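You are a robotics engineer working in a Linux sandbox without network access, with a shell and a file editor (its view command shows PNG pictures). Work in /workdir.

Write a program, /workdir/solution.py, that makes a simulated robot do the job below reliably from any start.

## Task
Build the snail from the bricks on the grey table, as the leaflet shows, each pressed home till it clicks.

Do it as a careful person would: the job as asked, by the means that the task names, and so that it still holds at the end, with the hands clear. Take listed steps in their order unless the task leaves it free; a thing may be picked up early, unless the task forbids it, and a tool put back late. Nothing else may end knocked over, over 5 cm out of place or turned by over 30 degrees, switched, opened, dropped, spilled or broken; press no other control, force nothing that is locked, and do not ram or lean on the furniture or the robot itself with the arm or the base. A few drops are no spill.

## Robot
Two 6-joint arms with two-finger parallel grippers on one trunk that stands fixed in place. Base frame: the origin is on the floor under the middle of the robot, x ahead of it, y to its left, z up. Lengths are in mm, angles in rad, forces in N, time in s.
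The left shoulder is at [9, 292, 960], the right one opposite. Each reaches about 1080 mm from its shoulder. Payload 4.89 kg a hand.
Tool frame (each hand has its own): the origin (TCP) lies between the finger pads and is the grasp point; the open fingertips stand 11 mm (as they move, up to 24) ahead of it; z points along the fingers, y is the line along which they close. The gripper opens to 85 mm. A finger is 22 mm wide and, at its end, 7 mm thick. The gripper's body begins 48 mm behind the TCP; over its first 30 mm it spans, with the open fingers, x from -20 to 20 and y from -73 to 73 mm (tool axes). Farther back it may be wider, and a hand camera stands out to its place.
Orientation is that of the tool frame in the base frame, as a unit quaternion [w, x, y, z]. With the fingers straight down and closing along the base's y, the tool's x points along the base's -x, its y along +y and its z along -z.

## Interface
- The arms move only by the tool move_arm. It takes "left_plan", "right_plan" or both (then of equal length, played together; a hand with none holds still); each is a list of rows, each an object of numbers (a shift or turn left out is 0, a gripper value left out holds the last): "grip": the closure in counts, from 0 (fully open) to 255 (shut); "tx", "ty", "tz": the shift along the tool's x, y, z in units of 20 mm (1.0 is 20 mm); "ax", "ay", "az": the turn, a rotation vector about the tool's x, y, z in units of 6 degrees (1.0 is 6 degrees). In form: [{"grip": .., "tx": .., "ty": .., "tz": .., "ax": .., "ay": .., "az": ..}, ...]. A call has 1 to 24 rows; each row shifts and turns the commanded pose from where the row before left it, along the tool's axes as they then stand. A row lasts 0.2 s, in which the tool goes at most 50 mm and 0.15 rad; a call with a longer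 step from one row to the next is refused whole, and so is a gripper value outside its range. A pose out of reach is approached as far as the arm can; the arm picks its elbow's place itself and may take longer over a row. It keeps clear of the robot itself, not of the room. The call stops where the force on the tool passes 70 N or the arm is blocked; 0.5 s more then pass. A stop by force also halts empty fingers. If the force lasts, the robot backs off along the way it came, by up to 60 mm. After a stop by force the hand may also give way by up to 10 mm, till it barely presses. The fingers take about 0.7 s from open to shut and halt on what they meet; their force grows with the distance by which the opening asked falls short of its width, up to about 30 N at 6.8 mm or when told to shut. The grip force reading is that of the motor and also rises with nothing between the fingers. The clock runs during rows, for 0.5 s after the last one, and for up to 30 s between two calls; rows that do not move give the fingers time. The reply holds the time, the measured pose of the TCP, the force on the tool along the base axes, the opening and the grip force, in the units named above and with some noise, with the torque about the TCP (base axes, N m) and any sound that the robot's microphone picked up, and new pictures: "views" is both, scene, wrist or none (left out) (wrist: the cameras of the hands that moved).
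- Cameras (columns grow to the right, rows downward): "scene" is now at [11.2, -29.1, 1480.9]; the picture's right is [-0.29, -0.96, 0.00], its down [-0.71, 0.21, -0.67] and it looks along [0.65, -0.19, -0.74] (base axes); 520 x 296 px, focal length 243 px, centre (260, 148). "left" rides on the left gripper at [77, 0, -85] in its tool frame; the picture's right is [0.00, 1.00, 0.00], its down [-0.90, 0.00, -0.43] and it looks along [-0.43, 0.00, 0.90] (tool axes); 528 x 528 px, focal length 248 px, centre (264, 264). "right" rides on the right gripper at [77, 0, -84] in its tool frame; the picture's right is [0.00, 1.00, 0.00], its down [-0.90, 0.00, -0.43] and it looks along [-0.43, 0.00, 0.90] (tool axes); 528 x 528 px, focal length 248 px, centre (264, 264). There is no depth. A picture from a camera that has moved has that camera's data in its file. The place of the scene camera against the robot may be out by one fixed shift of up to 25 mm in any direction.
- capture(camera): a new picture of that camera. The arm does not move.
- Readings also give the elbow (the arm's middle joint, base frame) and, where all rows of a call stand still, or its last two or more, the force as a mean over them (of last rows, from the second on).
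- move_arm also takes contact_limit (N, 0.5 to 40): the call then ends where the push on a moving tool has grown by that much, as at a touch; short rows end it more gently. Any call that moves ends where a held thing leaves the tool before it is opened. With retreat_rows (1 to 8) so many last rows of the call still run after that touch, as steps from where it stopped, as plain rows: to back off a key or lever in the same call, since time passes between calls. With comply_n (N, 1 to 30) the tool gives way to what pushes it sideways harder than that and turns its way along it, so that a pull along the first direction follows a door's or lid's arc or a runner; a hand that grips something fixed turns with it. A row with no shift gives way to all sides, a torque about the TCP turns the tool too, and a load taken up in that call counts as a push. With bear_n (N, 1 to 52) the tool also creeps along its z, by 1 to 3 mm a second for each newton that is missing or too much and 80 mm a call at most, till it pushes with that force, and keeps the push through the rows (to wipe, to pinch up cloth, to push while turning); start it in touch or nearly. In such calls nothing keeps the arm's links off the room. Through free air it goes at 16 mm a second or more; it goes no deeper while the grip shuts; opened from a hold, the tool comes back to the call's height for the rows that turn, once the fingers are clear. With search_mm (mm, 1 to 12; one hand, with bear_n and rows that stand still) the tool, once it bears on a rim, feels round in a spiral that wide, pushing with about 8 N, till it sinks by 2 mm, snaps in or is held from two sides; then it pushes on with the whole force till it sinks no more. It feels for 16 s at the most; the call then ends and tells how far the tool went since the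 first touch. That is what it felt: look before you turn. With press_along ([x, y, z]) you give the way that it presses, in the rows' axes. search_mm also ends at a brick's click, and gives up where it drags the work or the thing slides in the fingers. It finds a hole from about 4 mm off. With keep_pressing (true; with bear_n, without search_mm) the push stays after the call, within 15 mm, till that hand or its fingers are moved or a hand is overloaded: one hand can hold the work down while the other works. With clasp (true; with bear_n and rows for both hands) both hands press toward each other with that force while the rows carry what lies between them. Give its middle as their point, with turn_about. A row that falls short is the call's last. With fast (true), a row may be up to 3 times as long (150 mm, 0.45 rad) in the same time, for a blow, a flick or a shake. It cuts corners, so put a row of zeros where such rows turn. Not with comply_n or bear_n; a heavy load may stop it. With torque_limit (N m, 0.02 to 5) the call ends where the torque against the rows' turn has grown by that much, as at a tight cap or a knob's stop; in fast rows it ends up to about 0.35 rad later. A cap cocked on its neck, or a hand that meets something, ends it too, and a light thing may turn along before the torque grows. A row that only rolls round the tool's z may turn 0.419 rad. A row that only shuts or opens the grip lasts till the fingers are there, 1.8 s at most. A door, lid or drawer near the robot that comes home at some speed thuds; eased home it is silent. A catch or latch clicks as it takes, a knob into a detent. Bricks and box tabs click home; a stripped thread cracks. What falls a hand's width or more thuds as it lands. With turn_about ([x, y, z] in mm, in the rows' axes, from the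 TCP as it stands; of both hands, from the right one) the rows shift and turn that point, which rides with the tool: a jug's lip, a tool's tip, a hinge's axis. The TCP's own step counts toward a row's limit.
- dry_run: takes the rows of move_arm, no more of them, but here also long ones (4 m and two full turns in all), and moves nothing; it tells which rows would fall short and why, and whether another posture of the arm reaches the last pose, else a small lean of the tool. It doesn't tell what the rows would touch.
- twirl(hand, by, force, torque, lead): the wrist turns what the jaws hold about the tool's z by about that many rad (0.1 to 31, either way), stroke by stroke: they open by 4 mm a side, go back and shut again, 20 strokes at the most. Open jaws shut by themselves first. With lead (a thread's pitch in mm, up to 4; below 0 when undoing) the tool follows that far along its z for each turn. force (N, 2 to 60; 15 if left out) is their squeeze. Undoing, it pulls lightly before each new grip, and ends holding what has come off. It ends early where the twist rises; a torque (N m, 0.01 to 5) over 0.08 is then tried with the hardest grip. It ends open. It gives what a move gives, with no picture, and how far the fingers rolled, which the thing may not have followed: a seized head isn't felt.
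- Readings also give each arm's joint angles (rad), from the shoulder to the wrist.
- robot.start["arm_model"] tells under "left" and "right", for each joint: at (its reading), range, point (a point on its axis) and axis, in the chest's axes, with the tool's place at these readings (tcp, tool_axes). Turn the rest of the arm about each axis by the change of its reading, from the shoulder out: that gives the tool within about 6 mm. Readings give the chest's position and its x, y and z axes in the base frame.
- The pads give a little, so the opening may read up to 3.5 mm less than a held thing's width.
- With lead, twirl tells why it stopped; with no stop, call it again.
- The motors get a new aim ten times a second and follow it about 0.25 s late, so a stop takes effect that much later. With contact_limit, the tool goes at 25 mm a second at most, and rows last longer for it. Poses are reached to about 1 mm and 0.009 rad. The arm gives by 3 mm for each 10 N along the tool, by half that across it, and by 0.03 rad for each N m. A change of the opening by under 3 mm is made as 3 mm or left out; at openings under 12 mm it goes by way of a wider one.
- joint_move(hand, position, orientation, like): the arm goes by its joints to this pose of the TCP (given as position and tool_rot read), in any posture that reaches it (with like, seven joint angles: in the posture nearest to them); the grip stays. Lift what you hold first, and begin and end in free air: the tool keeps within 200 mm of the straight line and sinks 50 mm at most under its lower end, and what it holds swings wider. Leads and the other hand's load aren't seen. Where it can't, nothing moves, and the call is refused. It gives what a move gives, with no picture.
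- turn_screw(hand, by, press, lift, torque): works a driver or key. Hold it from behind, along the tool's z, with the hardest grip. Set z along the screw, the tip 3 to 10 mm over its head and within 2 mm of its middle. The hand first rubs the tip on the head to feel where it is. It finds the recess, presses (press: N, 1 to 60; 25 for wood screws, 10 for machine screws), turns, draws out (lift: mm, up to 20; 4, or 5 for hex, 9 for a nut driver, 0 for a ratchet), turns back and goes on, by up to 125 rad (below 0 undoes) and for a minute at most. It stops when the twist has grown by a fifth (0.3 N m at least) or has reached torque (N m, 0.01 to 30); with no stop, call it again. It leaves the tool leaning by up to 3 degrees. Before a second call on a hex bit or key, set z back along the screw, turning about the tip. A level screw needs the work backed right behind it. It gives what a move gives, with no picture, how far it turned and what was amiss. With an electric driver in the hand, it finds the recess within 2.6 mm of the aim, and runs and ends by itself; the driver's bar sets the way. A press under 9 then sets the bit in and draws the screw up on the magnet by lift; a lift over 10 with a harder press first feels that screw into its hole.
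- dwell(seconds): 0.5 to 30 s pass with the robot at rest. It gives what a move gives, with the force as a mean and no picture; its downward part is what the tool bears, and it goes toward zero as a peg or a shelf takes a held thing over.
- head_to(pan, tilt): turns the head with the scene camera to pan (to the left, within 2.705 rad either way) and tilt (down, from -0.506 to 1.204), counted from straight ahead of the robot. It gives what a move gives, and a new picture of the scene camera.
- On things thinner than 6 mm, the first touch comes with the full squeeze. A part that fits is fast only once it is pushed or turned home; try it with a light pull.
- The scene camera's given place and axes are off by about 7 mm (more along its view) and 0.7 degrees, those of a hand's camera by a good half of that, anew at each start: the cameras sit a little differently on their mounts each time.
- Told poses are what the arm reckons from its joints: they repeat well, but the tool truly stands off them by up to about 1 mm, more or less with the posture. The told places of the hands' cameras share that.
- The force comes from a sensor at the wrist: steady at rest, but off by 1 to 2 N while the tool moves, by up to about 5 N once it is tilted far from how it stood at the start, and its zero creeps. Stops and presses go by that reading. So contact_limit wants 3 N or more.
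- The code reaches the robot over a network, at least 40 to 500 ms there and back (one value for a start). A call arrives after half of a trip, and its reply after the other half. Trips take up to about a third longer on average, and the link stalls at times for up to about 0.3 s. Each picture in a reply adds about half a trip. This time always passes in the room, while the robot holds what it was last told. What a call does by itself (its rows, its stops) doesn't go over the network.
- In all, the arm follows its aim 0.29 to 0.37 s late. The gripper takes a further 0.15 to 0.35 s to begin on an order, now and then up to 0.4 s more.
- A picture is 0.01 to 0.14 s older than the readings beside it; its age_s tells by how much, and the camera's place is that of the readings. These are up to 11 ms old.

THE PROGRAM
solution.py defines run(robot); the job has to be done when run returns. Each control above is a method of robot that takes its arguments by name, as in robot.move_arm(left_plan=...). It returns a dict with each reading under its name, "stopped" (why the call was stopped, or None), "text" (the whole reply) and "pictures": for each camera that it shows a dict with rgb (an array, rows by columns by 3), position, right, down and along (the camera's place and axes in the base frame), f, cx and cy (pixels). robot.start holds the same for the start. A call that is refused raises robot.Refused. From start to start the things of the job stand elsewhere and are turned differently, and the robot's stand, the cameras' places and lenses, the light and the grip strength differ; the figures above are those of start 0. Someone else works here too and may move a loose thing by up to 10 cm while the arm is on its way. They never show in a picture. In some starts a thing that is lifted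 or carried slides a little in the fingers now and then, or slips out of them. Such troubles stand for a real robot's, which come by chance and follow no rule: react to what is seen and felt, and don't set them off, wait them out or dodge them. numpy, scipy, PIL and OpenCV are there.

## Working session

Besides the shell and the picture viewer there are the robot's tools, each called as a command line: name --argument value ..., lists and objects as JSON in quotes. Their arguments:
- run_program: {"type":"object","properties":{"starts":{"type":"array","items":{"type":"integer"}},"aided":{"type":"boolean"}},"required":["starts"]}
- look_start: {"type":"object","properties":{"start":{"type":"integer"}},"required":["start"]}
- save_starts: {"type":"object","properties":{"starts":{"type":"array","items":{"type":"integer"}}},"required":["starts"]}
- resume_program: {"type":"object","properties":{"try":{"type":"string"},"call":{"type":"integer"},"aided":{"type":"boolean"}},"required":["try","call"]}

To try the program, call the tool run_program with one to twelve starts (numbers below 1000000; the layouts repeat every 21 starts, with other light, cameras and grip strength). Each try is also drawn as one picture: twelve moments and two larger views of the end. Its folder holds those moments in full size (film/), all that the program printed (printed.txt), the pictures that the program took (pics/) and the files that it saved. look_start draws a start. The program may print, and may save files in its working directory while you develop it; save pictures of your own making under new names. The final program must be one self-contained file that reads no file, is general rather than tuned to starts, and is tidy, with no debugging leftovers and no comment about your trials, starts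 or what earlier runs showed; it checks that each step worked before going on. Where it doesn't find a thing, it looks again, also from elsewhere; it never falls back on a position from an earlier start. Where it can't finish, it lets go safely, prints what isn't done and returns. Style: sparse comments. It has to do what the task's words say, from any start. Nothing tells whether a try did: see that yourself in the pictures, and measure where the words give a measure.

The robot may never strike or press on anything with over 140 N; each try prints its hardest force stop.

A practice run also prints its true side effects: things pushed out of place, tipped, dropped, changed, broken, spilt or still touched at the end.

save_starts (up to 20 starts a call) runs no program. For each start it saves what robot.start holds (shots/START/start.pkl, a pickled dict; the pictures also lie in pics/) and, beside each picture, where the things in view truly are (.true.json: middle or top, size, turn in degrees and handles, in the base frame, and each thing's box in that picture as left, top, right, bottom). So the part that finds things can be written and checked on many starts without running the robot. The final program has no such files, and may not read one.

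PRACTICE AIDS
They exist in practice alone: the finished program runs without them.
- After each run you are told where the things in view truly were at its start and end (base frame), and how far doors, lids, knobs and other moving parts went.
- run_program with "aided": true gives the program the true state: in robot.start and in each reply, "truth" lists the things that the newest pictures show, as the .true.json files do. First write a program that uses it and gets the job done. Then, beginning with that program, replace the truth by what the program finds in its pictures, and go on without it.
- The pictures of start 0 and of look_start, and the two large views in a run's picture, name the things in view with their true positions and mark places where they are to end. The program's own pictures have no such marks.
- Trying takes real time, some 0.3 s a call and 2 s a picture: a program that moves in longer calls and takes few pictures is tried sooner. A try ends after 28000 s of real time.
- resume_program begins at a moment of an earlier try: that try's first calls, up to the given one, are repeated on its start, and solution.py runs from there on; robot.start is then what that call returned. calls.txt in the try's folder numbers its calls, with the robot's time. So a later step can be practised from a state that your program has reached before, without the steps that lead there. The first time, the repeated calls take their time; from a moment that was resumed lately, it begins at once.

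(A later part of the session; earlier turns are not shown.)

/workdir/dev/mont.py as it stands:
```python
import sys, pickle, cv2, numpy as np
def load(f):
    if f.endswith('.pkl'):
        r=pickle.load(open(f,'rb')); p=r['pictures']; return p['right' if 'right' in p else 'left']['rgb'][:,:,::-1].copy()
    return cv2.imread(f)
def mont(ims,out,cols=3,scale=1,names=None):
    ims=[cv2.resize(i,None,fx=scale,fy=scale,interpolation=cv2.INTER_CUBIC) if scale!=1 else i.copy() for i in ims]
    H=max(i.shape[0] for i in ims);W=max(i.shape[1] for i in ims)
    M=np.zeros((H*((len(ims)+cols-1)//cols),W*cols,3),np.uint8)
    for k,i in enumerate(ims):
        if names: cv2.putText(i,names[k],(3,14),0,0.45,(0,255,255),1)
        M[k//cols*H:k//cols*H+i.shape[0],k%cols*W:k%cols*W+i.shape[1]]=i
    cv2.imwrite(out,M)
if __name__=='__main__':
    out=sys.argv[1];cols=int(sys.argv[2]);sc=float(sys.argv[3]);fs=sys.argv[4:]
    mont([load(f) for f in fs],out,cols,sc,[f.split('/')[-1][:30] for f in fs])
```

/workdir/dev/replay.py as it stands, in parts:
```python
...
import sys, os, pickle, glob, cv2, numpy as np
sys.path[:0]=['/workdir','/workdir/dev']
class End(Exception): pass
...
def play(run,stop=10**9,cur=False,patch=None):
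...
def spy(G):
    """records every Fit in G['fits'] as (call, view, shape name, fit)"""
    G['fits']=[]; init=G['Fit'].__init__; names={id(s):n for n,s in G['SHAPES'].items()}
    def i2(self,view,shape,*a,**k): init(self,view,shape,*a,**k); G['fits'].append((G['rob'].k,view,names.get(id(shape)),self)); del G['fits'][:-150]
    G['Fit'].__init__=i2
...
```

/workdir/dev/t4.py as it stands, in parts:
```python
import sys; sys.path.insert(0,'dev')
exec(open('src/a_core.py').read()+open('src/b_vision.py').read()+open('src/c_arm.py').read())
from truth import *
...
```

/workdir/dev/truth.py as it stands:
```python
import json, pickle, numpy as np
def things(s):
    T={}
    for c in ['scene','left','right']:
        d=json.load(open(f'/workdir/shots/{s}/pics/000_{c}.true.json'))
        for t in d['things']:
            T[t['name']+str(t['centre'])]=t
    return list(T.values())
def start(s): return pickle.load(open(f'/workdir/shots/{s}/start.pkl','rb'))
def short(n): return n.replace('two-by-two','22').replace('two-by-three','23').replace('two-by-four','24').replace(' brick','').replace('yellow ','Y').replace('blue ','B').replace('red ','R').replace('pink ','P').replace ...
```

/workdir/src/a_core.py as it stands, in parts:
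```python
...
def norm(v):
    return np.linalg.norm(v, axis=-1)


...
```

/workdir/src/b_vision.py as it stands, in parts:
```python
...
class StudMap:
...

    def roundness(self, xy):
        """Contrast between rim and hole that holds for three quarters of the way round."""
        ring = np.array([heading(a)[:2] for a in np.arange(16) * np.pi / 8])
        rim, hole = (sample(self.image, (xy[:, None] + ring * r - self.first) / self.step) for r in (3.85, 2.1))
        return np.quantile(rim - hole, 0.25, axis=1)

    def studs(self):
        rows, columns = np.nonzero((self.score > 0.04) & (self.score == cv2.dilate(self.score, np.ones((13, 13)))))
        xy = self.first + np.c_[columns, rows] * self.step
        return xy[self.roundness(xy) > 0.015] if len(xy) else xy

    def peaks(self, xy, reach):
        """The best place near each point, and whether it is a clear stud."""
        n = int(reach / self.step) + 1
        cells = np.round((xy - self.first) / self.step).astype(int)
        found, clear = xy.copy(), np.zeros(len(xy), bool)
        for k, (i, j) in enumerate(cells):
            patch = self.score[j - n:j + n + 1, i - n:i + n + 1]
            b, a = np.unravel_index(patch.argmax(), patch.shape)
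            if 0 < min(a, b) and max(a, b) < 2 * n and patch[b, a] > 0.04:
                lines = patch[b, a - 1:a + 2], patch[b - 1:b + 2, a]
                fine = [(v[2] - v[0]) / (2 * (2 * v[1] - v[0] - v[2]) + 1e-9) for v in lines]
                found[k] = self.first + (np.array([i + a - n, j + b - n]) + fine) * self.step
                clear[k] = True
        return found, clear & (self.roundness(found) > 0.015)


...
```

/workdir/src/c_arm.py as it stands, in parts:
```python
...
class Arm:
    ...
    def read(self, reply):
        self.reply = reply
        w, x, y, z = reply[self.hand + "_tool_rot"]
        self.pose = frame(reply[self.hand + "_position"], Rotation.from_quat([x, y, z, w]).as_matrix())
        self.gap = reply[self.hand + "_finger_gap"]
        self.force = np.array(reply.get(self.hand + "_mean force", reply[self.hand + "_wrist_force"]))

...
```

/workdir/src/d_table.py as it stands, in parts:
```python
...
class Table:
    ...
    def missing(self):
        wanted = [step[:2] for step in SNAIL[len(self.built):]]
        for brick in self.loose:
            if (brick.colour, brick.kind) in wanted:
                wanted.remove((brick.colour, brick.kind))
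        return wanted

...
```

View /workdir/pics/m1.png

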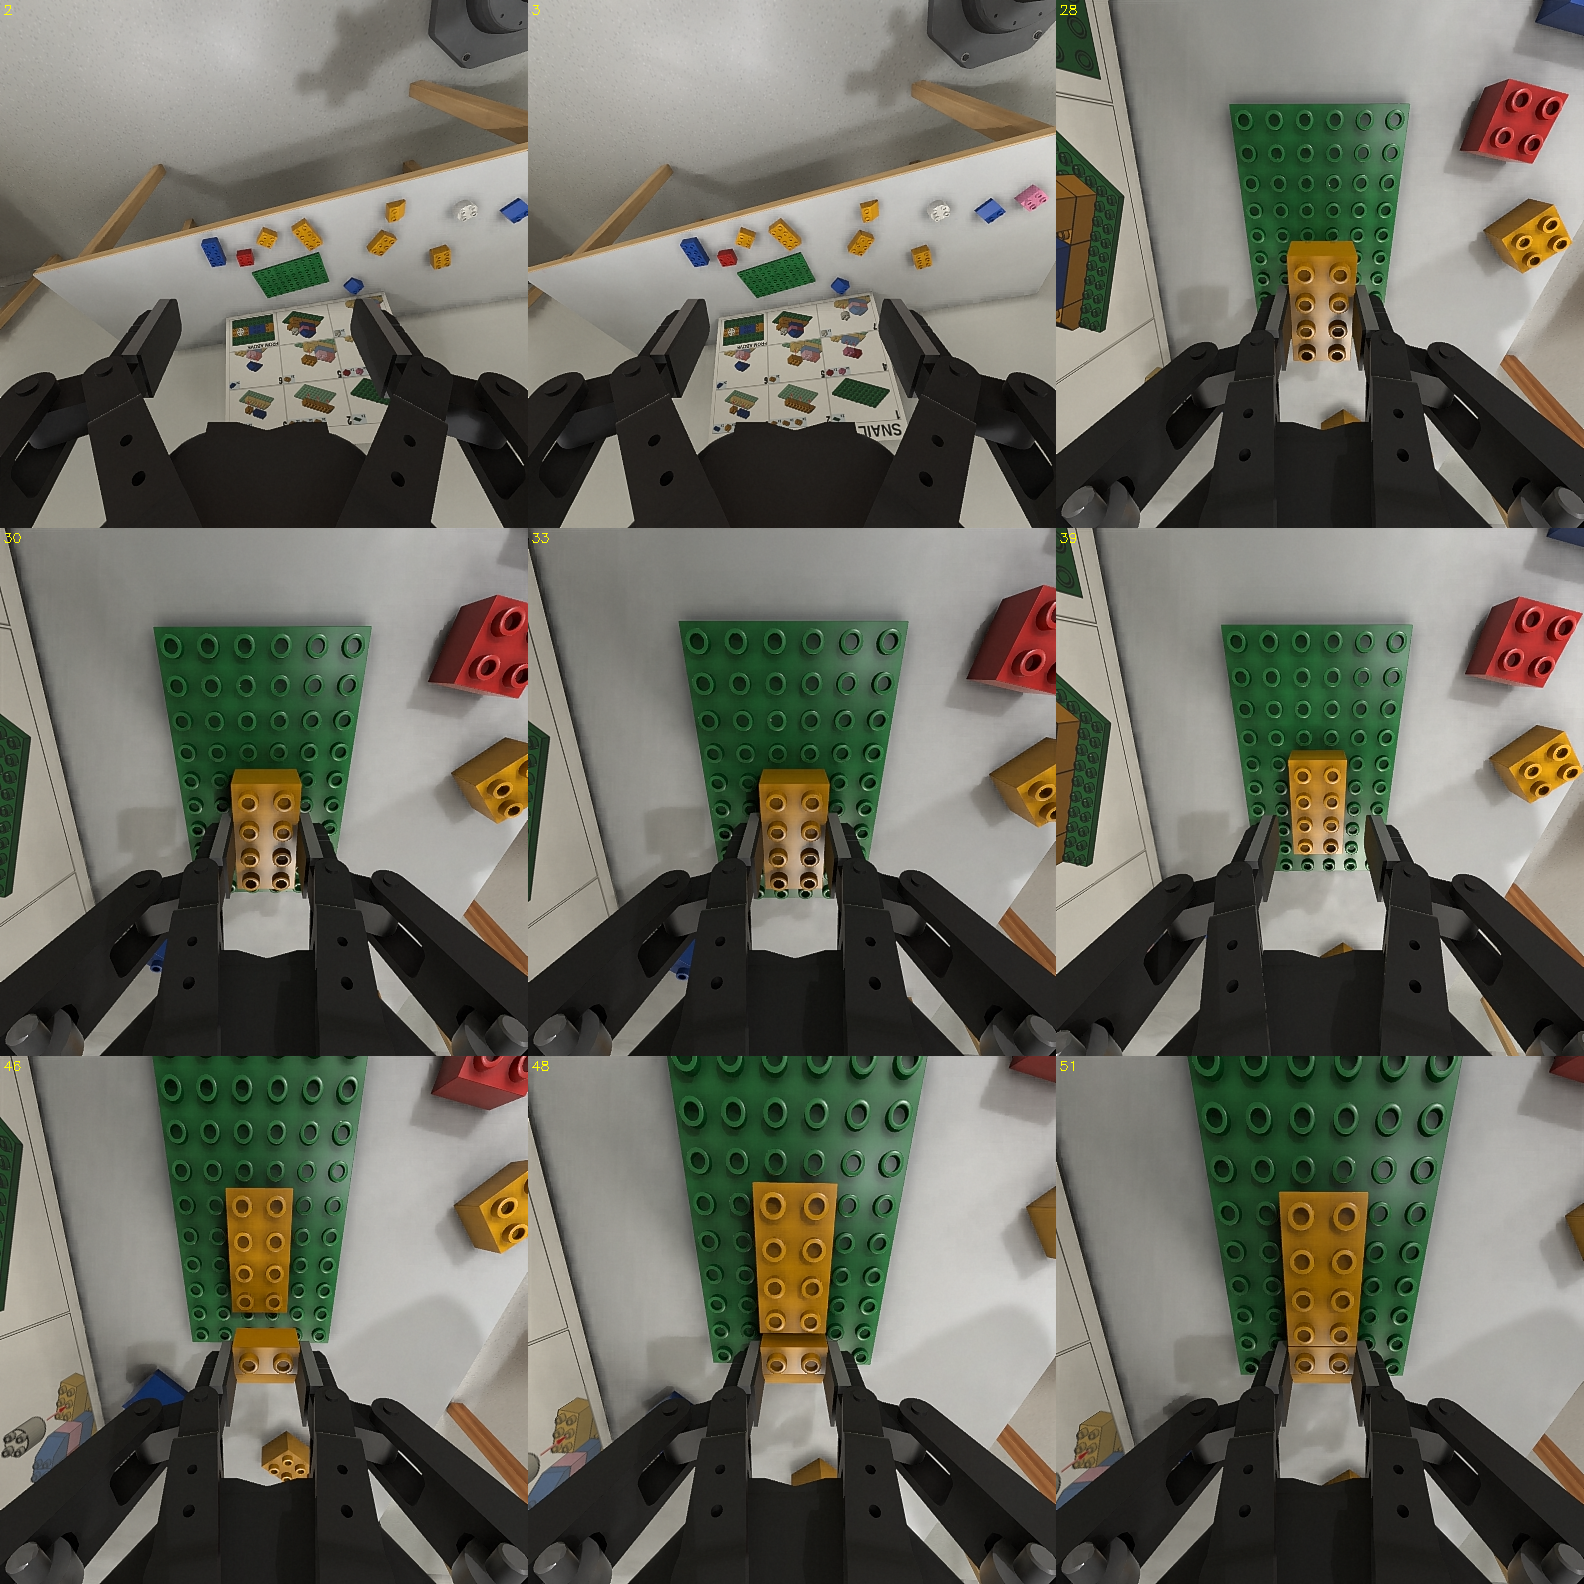

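View /workdir/pics/leaf0.png

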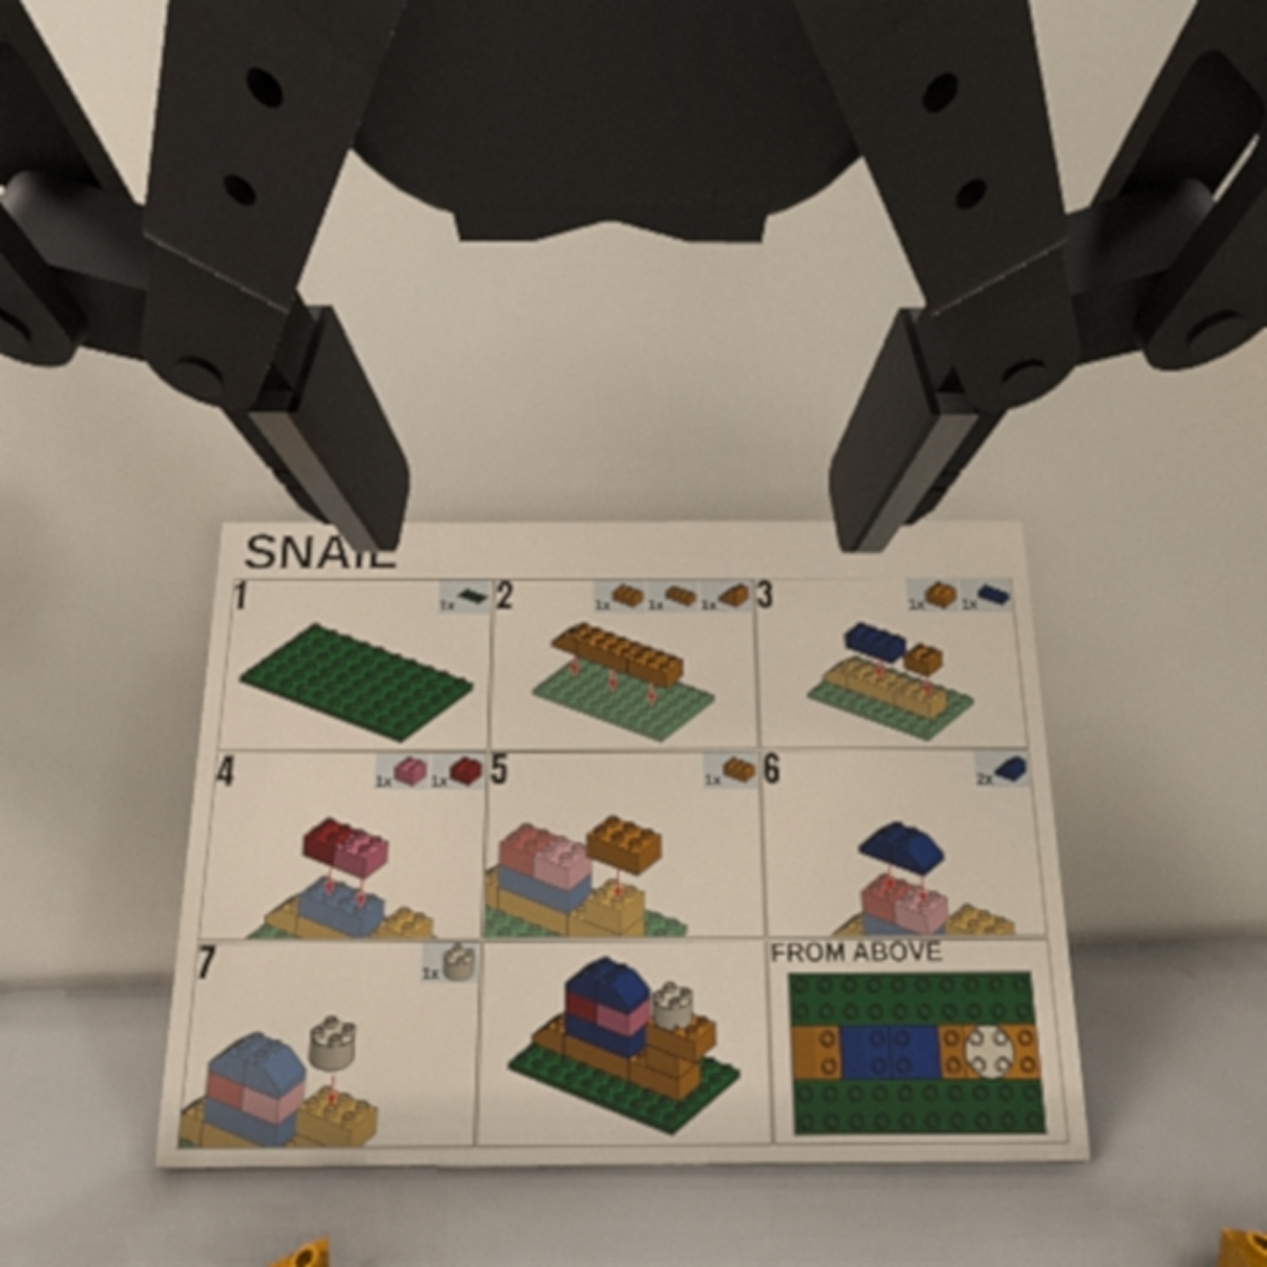

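View /workdir/pics/layouts.png

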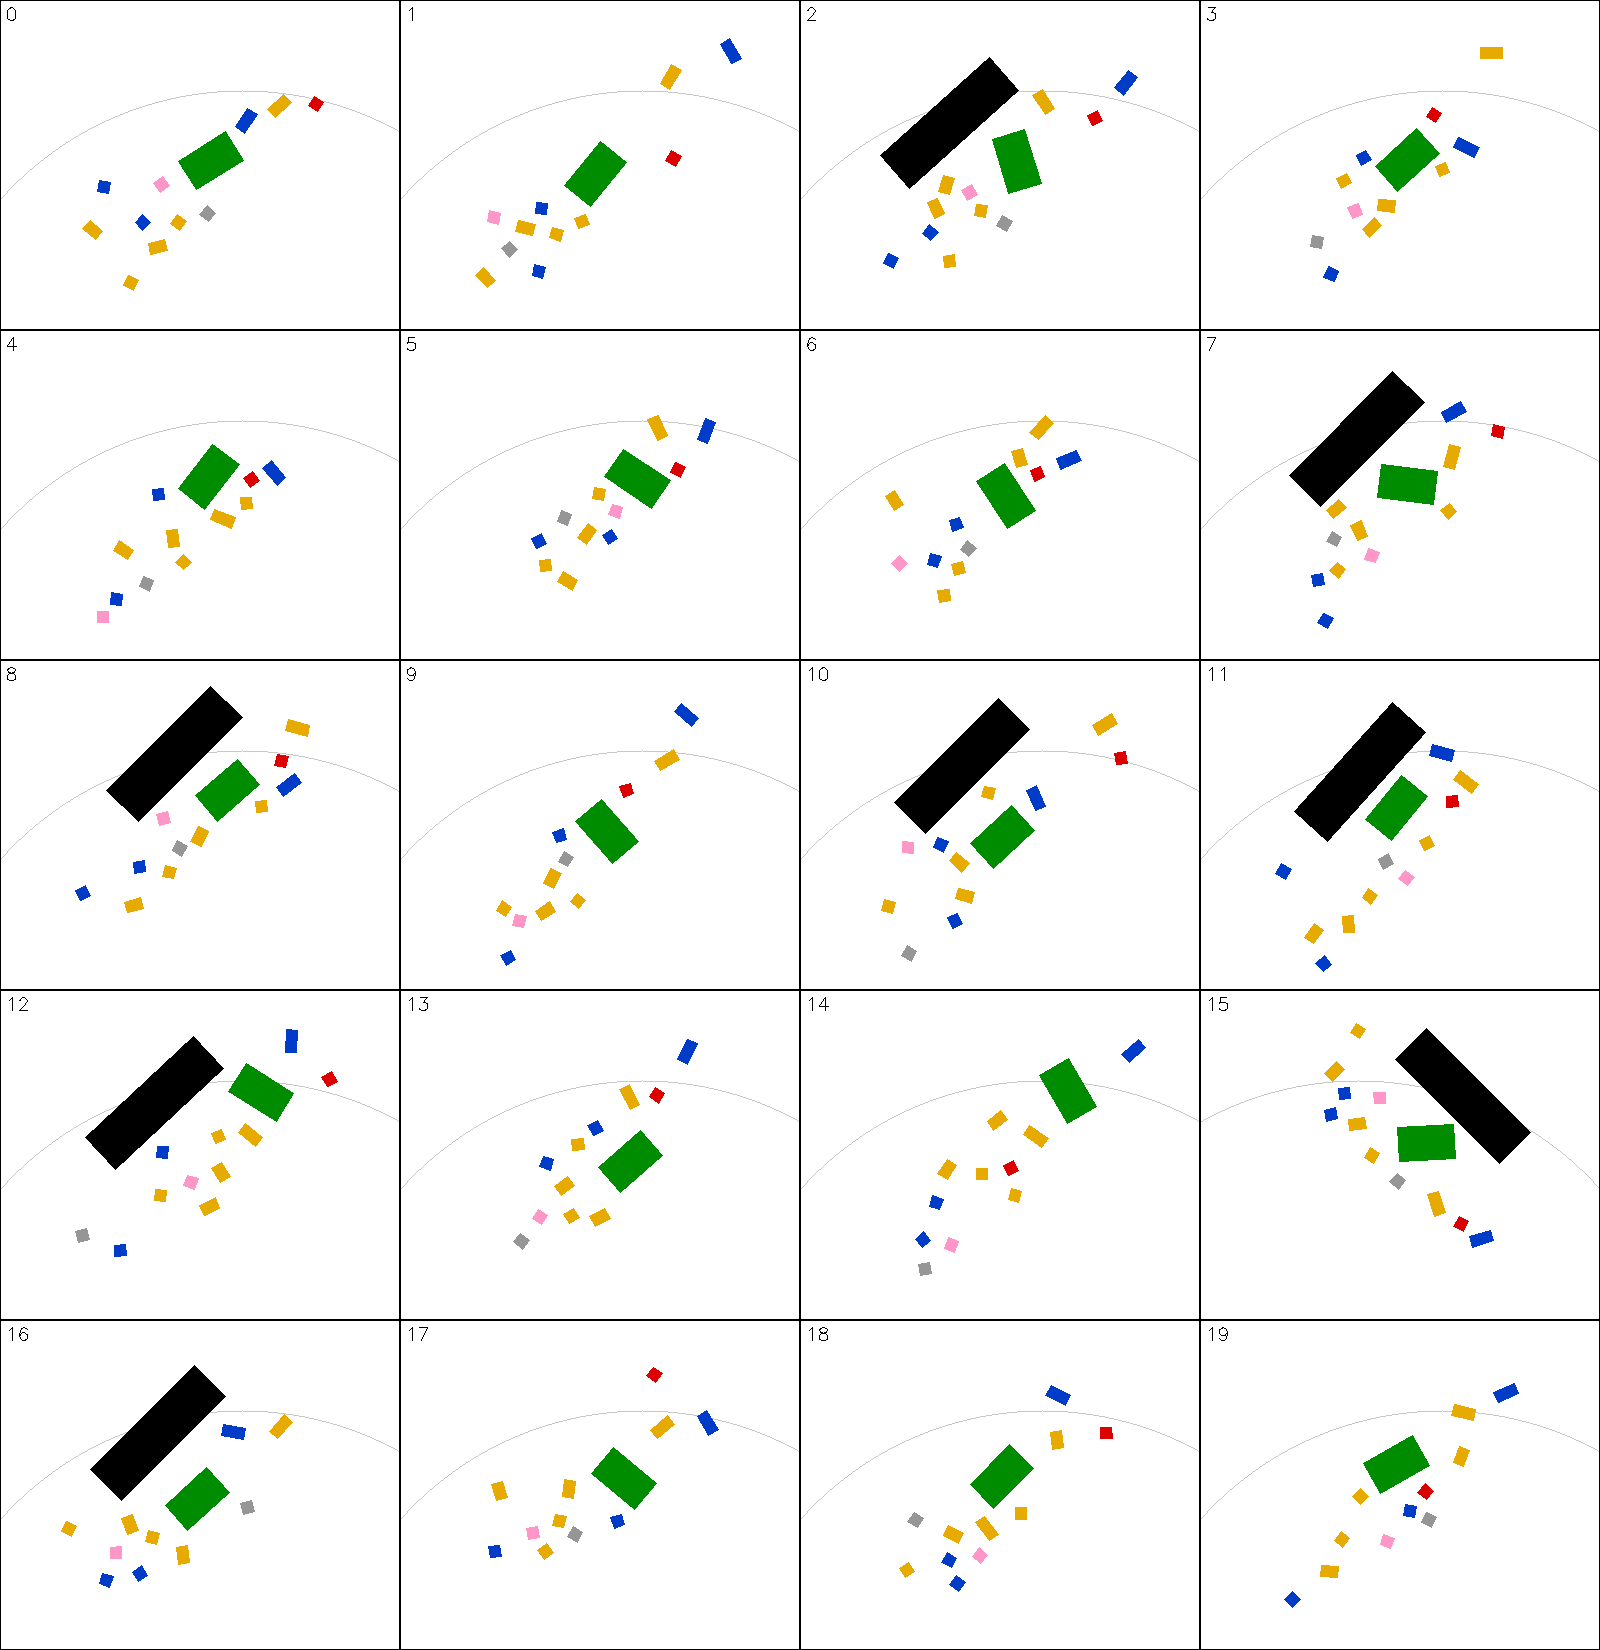

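```bash
cd /workdir; python - <<'E'
import sys; sys.path[:0]=['dev']
from truth import *
print(things(0)[0])
for s in range(20):
    T=things(s); lf=[t for t in T if 'leaflet' in t['name']]
    if not lf: print(s,'no leaflet'); continue
    lf=lf[0]; yaw=np.radians([v for k,v in lf.items() if 'turn' in k or 'yaw' in k][0]); c=np.array(lf['centre'][:2])
    R=np.array([[np.cos(yaw),-np.sin(yaw)],[np.sin(yaw),np.cos(yaw)]])
    if (R.T@(-c))[1]>0: R=-R
    P={short(t['name'])+str(i):(R.T@(np.array(t['centre'][:2])-c)+[0,63]).round() for i,t in enumerate(T) if 'leaflet' not in t['name']}
    B=np.array([v for k,v in P.items() if not k.startswith('PL')]); pl=[v for k,v in P.items() if k.startswith('PL')]
    print(s,len(B),'plate',pl,'x',B[:,0].min(),B[:,0].max(),'y',B[:,1].min(),B[:,1].max(),'near',[tuple(b) for b in B.tolist() if b[1]>-70])
E
```

```text
{'name': 'green base plate', 'centre': [784.0, -331.0, 745.0], 'size': [160.0, 96.0, 11.0], 'yaw': -58.0, 'tilt': 0, 'foot_top_z': [740.0, 751.0], 'box': [266, 268, 362, 340]}
0 no leaflet
1 no leaflet
2 11 plate [array([  68., -148.])] x -388.0 451.0 y -256.0 -63.0 near [(-126.0, -63.0)]
3 no leaflet
4 no leaflet
5 no leaflet
6 no leaflet
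7 11 plate [array([  11., -132.])] x -430.0 301.0 y -269.0 -37.0 near [(-182.0, -37.0)]
8 11 plate [array([  33., -117.])] x -467.0 301.0 y -232.0 -33.0 near [(-153.0, -45.0), (-467.0, -33.0)]
9 no leaflet
10 11 plate [array([ -62., -160.])] x -485.0 374.0 y -242.0 9.0 near [(-0.0, -44.0), (-274.0, 9.0), (-202.0, -52.0)]
11 11 plate [array([ -7., -83.])] x -477.0 197.0 y -239.0 36.0 near [(-358.0, 36.0)]
12 11 plate [array([ 244., -123.])] x -409.0 412.0 y -261.0 -56.0 near [(-79.0, -56.0)]
13 no leaflet
14 no leaflet
15 11 plate [array([  21., -105.])] x -344.0 326.0 y -240.0 -16.0 near [(-344.0, -16.0)]
16 10 plate [array([ -55., -149.])] x -403.0 261.0 y -268.0 50.0 near [(-374.0, 50.0), (-242.0, -64.0)]
17 no leaflet
18 no leaflet
19 no leaflet
```

```bash
cd /workdir; cat > dev/q.py <<'E'
import sys; sys.path[:0]=['/workdir/dev']
from replay import *
def patch(G):
    spy(G)
    up=G['Table'].update
    def u(self,view,held=()):
        up(self,view,held); print(G['rob'].k,self.plate_seen,'missing',self.missing())
    G['Table'].update=u
G=play(8,22,patch=patch)
E
time python dev/q.py; python dev/replay.py pics 8 13 14 15 16 17 18 20 21 22
```

```text
4 True missing [('yellow', '2x4'), ('yellow', 'slope'), ('yellow', '2x3'), ('blue', '2x4'), ('yellow', '2x2'), ('red', '2x2'), ('pink', '2x2'), ('yellow', '2x3'), ('blue', 'slope'), ('blue', 'slope'), ('white', 'round')]
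5 True missing [('yellow', '2x4'), ('yellow', 'slope'), ('yellow', '2x3'), ('blue', '2x4'), ('yellow', '2x2'), ('pink', '2x2'), ('yellow', '2x3'), ('blue', 'slope'), ('blue', 'slope'), ('white', 'round')]
12 True missing [('yellow', '2x4'), ('yellow', 'slope'), ('yellow', '2x3'), ('blue', '2x4'), ('yellow', '2x2'), ('red', '2x2'), ('pink', '2x2'), ('yellow', '2x3'), ('blue', 'slope'), ('white', 'round')]
12 True missing [('yellow', '2x4'), ('yellow', 'slope'), ('yellow', '2x3'), ('blue', '2x4'), ('yellow', '2x2'), ('pink', '2x2'), ('yellow', '2x3'), ('blue', 'slope'), ('white', 'round')]
12 True missing [('yellow', '2x4'), ('yellow', 'slope'), ('yellow', '2x3'), ('blue', '2x4'), ('yellow', '2x2'), ('pink', '2x2'), ('yellow', '2x3'), ('blue', 'slope'), ('white', 'round')]
12 True missing [('yellow', 'slope'), ('yellow', '2x3'), ('yellow', '2x2'), ('pink', '2x2'), ('yellow', '2x3'), ('blue', 'slope'), ('white', 'round')]
13 True missing [('yellow', 'slope'), ('yellow', '2x3'), ('pink', '2x2'), ('yellow', '2x3'), ('blue', 'slope'), ('white', 'round')]
14 True missing [('yellow', 'slope'), ('yellow', '2x3'), ('pink', '2x2'), ('yellow', '2x3'), ('blue', 'slope'), ('white', 'round')]
15 False missing [('yellow', 'slope'), ('yellow', '2x3'), ('pink', '2x2'), ('yellow', '2x3'), ('blue', 'slope'), ('white', 'round')]
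16 True missing [('yellow', 'slope'), ('pink', '2x2'), ('yellow', '2x3'), ('blue', 'slope'), ('white', 'round')]
17 False missing [('yellow', 'slope')]
18 False missing [('yellow', 'slope')]
20 False missing [('yellow', 'slope')]
21 False missing [('yellow', 'slope')]
22 True missing []
level 740.05 mount [-1.06  3.64 -2.59] leaflet 54 [ 937.03 -286.48  740.05] -45.2 139.0 16.0 [] 56.9
take yellow 2x4 56.9
real	0m5.612s
user	0m5.547s
sys	0m0.477s
```

View /workdir/pics/m1.png

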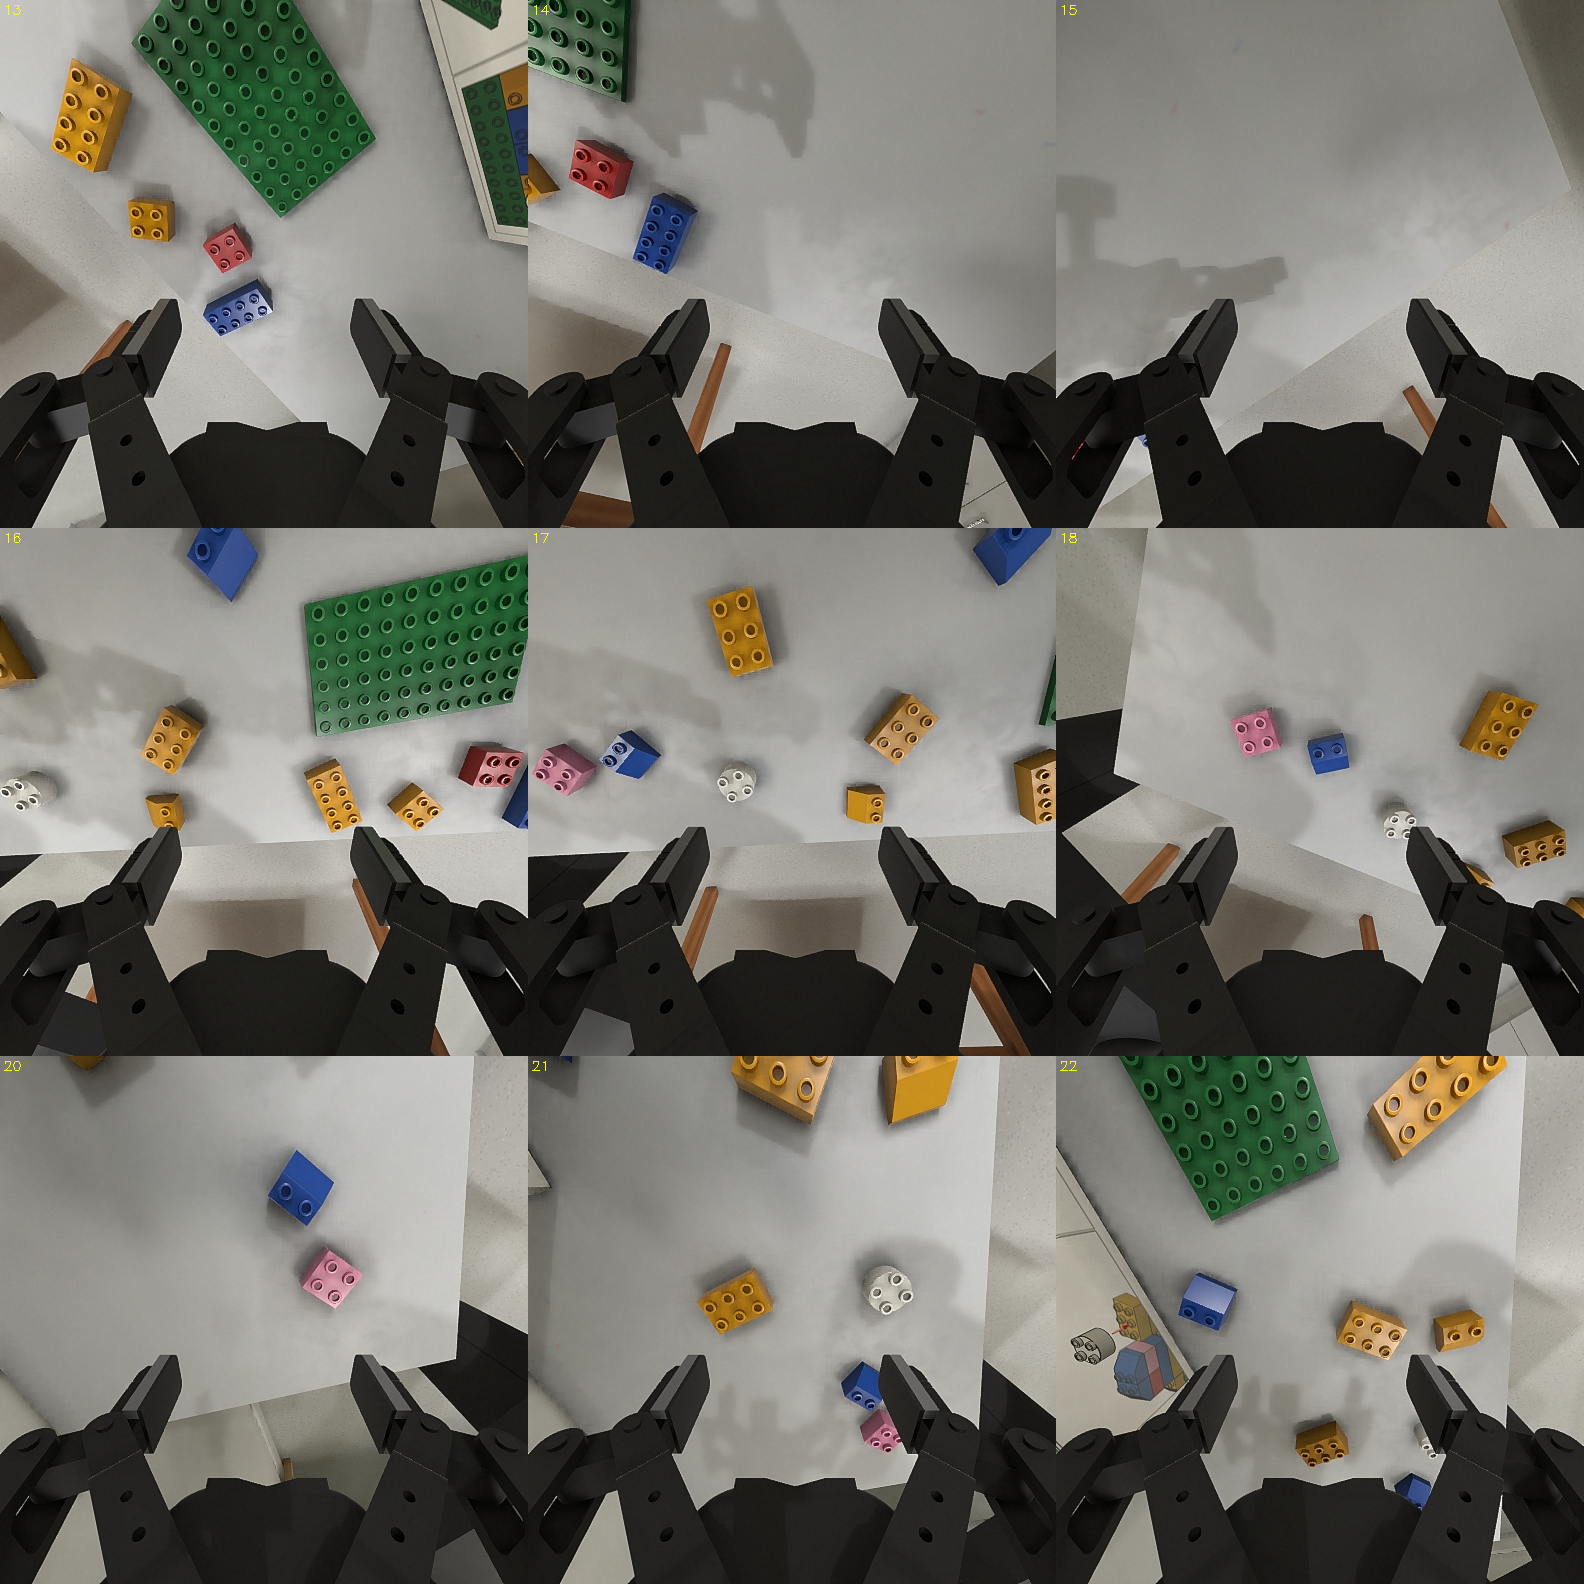

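```bash
cd /workdir; python - <<'E'
import re
def sub(f,a,b,n=1):
    s=open(f).read(); assert s.count(a)>=1,(f,a); open(f,'w').write(s.replace(a,b,n))
# vision
sub('src/b_vision.py','''        return found, clear & (self.roundness(found) > 0.015)''','''        return found, clear & ((self.roundness(found) > 0.015) | (self.roundness(found, 0.5) > 0.05))''')
sub('src/b_vision.py','''    def roundness(self, xy):
        """Contrast between rim and hole that holds for three quarters of the way round."""''','''    def roundness(self, xy, share=0.75):
        """Contrast between rim and hole that holds for that share of the way round."""''')
sub('src/b_vision.py','np.quantile(rim - hole, 0.25, axis=1)','np.quantile(rim - hole, 1 - share, axis=1)')
E
cat > dev/q.py <<'E'
import sys; sys.path[:0]=['/workdir/dev']
from replay import *
from mont import mont
G=play(8,52,patch=spy)
ims=[]
for k,v,n,f in G['fits']:
    if k in (28,30,33,39,46,48,51,52) and n!='plate' and np.linalg.norm(f.T[:2,3]-v.tool[:2,3])<20:
        sh=G['SHAPES'][n]; m=G['StudMap'](v,f.T@G['frame'](G['UP']*sh.studs[0,2]),sh.size[:2]/2)
        xy,c=m.peaks(sh.studs[:,:2],1.5)
        print(k,n,f.due,f.stud_share,round(f.edge_share,2),'score',G['sample'](m.score,(xy-m.first)/m.step),'r75',m.roundness(xy),'d',(xy-sh.studs[:,:2]).T)
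        ims.append(cv2.resize(cv2.normalize(m.image,None,0,255,cv2.NORM_MINMAX).astype(np.uint8),None,fx=1.3,fy=1.3)[:,:,None].repeat(3,2))
mont(ims,'pics/m1.png',4)
E
time python dev/q.py | tail -n +5
```

```text
   top True (array([ 0.67, -0.14,  0.47]), np.float64(0.7672493236167782))
take yellow slope 89.2
   hover (array([-0.02, -0.18,  5.75]), np.float64(0.34891876970019453))
again: the brick has shifted in the fingers
28 2x4 6 1.0 1.0 score [0.74 0.78 0.63 0.44 0.41 0.42 0.39 0.4 ] r75 [1.2  1.24 0.89 0.45 0.54 0.45 0.5  0.54] d [[-0.12  0.06 -0.02  0.02  0.08  0.06 -0.01 -0.06]
 [-0.01 -0.05  0.08 -0.06  0.01 -0.11  0.02 -0.01]]
30 2x4 6 1.0 1.0 score [0.78 0.82 0.64 0.45 0.4  0.43 0.4  0.4 ] r75 [1.24 1.23 0.91 0.43 0.51 0.46 0.52 0.53] d [[-0.08  0.12 -0.03  0.03  0.07  0.06 -0.03 -0.07]
 [-0.01 -0.01  0.1  -0.05  0.04 -0.09  0.03 -0.02]]
33 2x4 6 1.0 0.96 score [0.81 0.86 0.64 0.45 0.41 0.42 0.39 0.4 ] r75 [1.19 1.24 0.93 0.43 0.49 0.45 0.51 0.54] d [[-0.11  0.08 -0.01  0.03  0.09  0.04 -0.01 -0.06]
 [ 0.03 -0.06  0.1  -0.06  0.03 -0.11  0.04 -0.02]]
39 2x4 8 1.0 0.99 score [0.64 0.52 0.4  0.46 0.43 0.43 0.46 0.46] r75 [1.09 0.66 0.55 0.6  0.53 0.6  0.6  0.61] d [[-0.06  0.06  0.07  0.02  0.05 -0.01 -0.08 -0.07]
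 [ 0.   -0.08  0.04 -0.04 -0.03 -0.05  0.05 -0.03]]
46 slope 1 1.0 0.98 score [0.35 0.33] r75 [0.41 0.34] d [[ 0.05 -0.12]
 [-0.03 -0.15]]
48 slope 1 1.0 0.96 score [0.35 0.32] r75 [0.4  0.31] d [[ 0.17  0.08]
 [ 0.01 -0.03]]
51 slope 1 0.0 1.0 score [0.34 0.31] r75 [0.41 0.29] d [[ 0.61  0.47]
 [ 0.   -0.38]]
52 slope 1 0.0 1.0 score [0.35 0.32] r75 [0.41 0.3 ] d [[ 0.72  0.61]
 [ 0.01 -0.22]]
real	0m9.429s
user	0m9.292s
sys	0m0.711s
```

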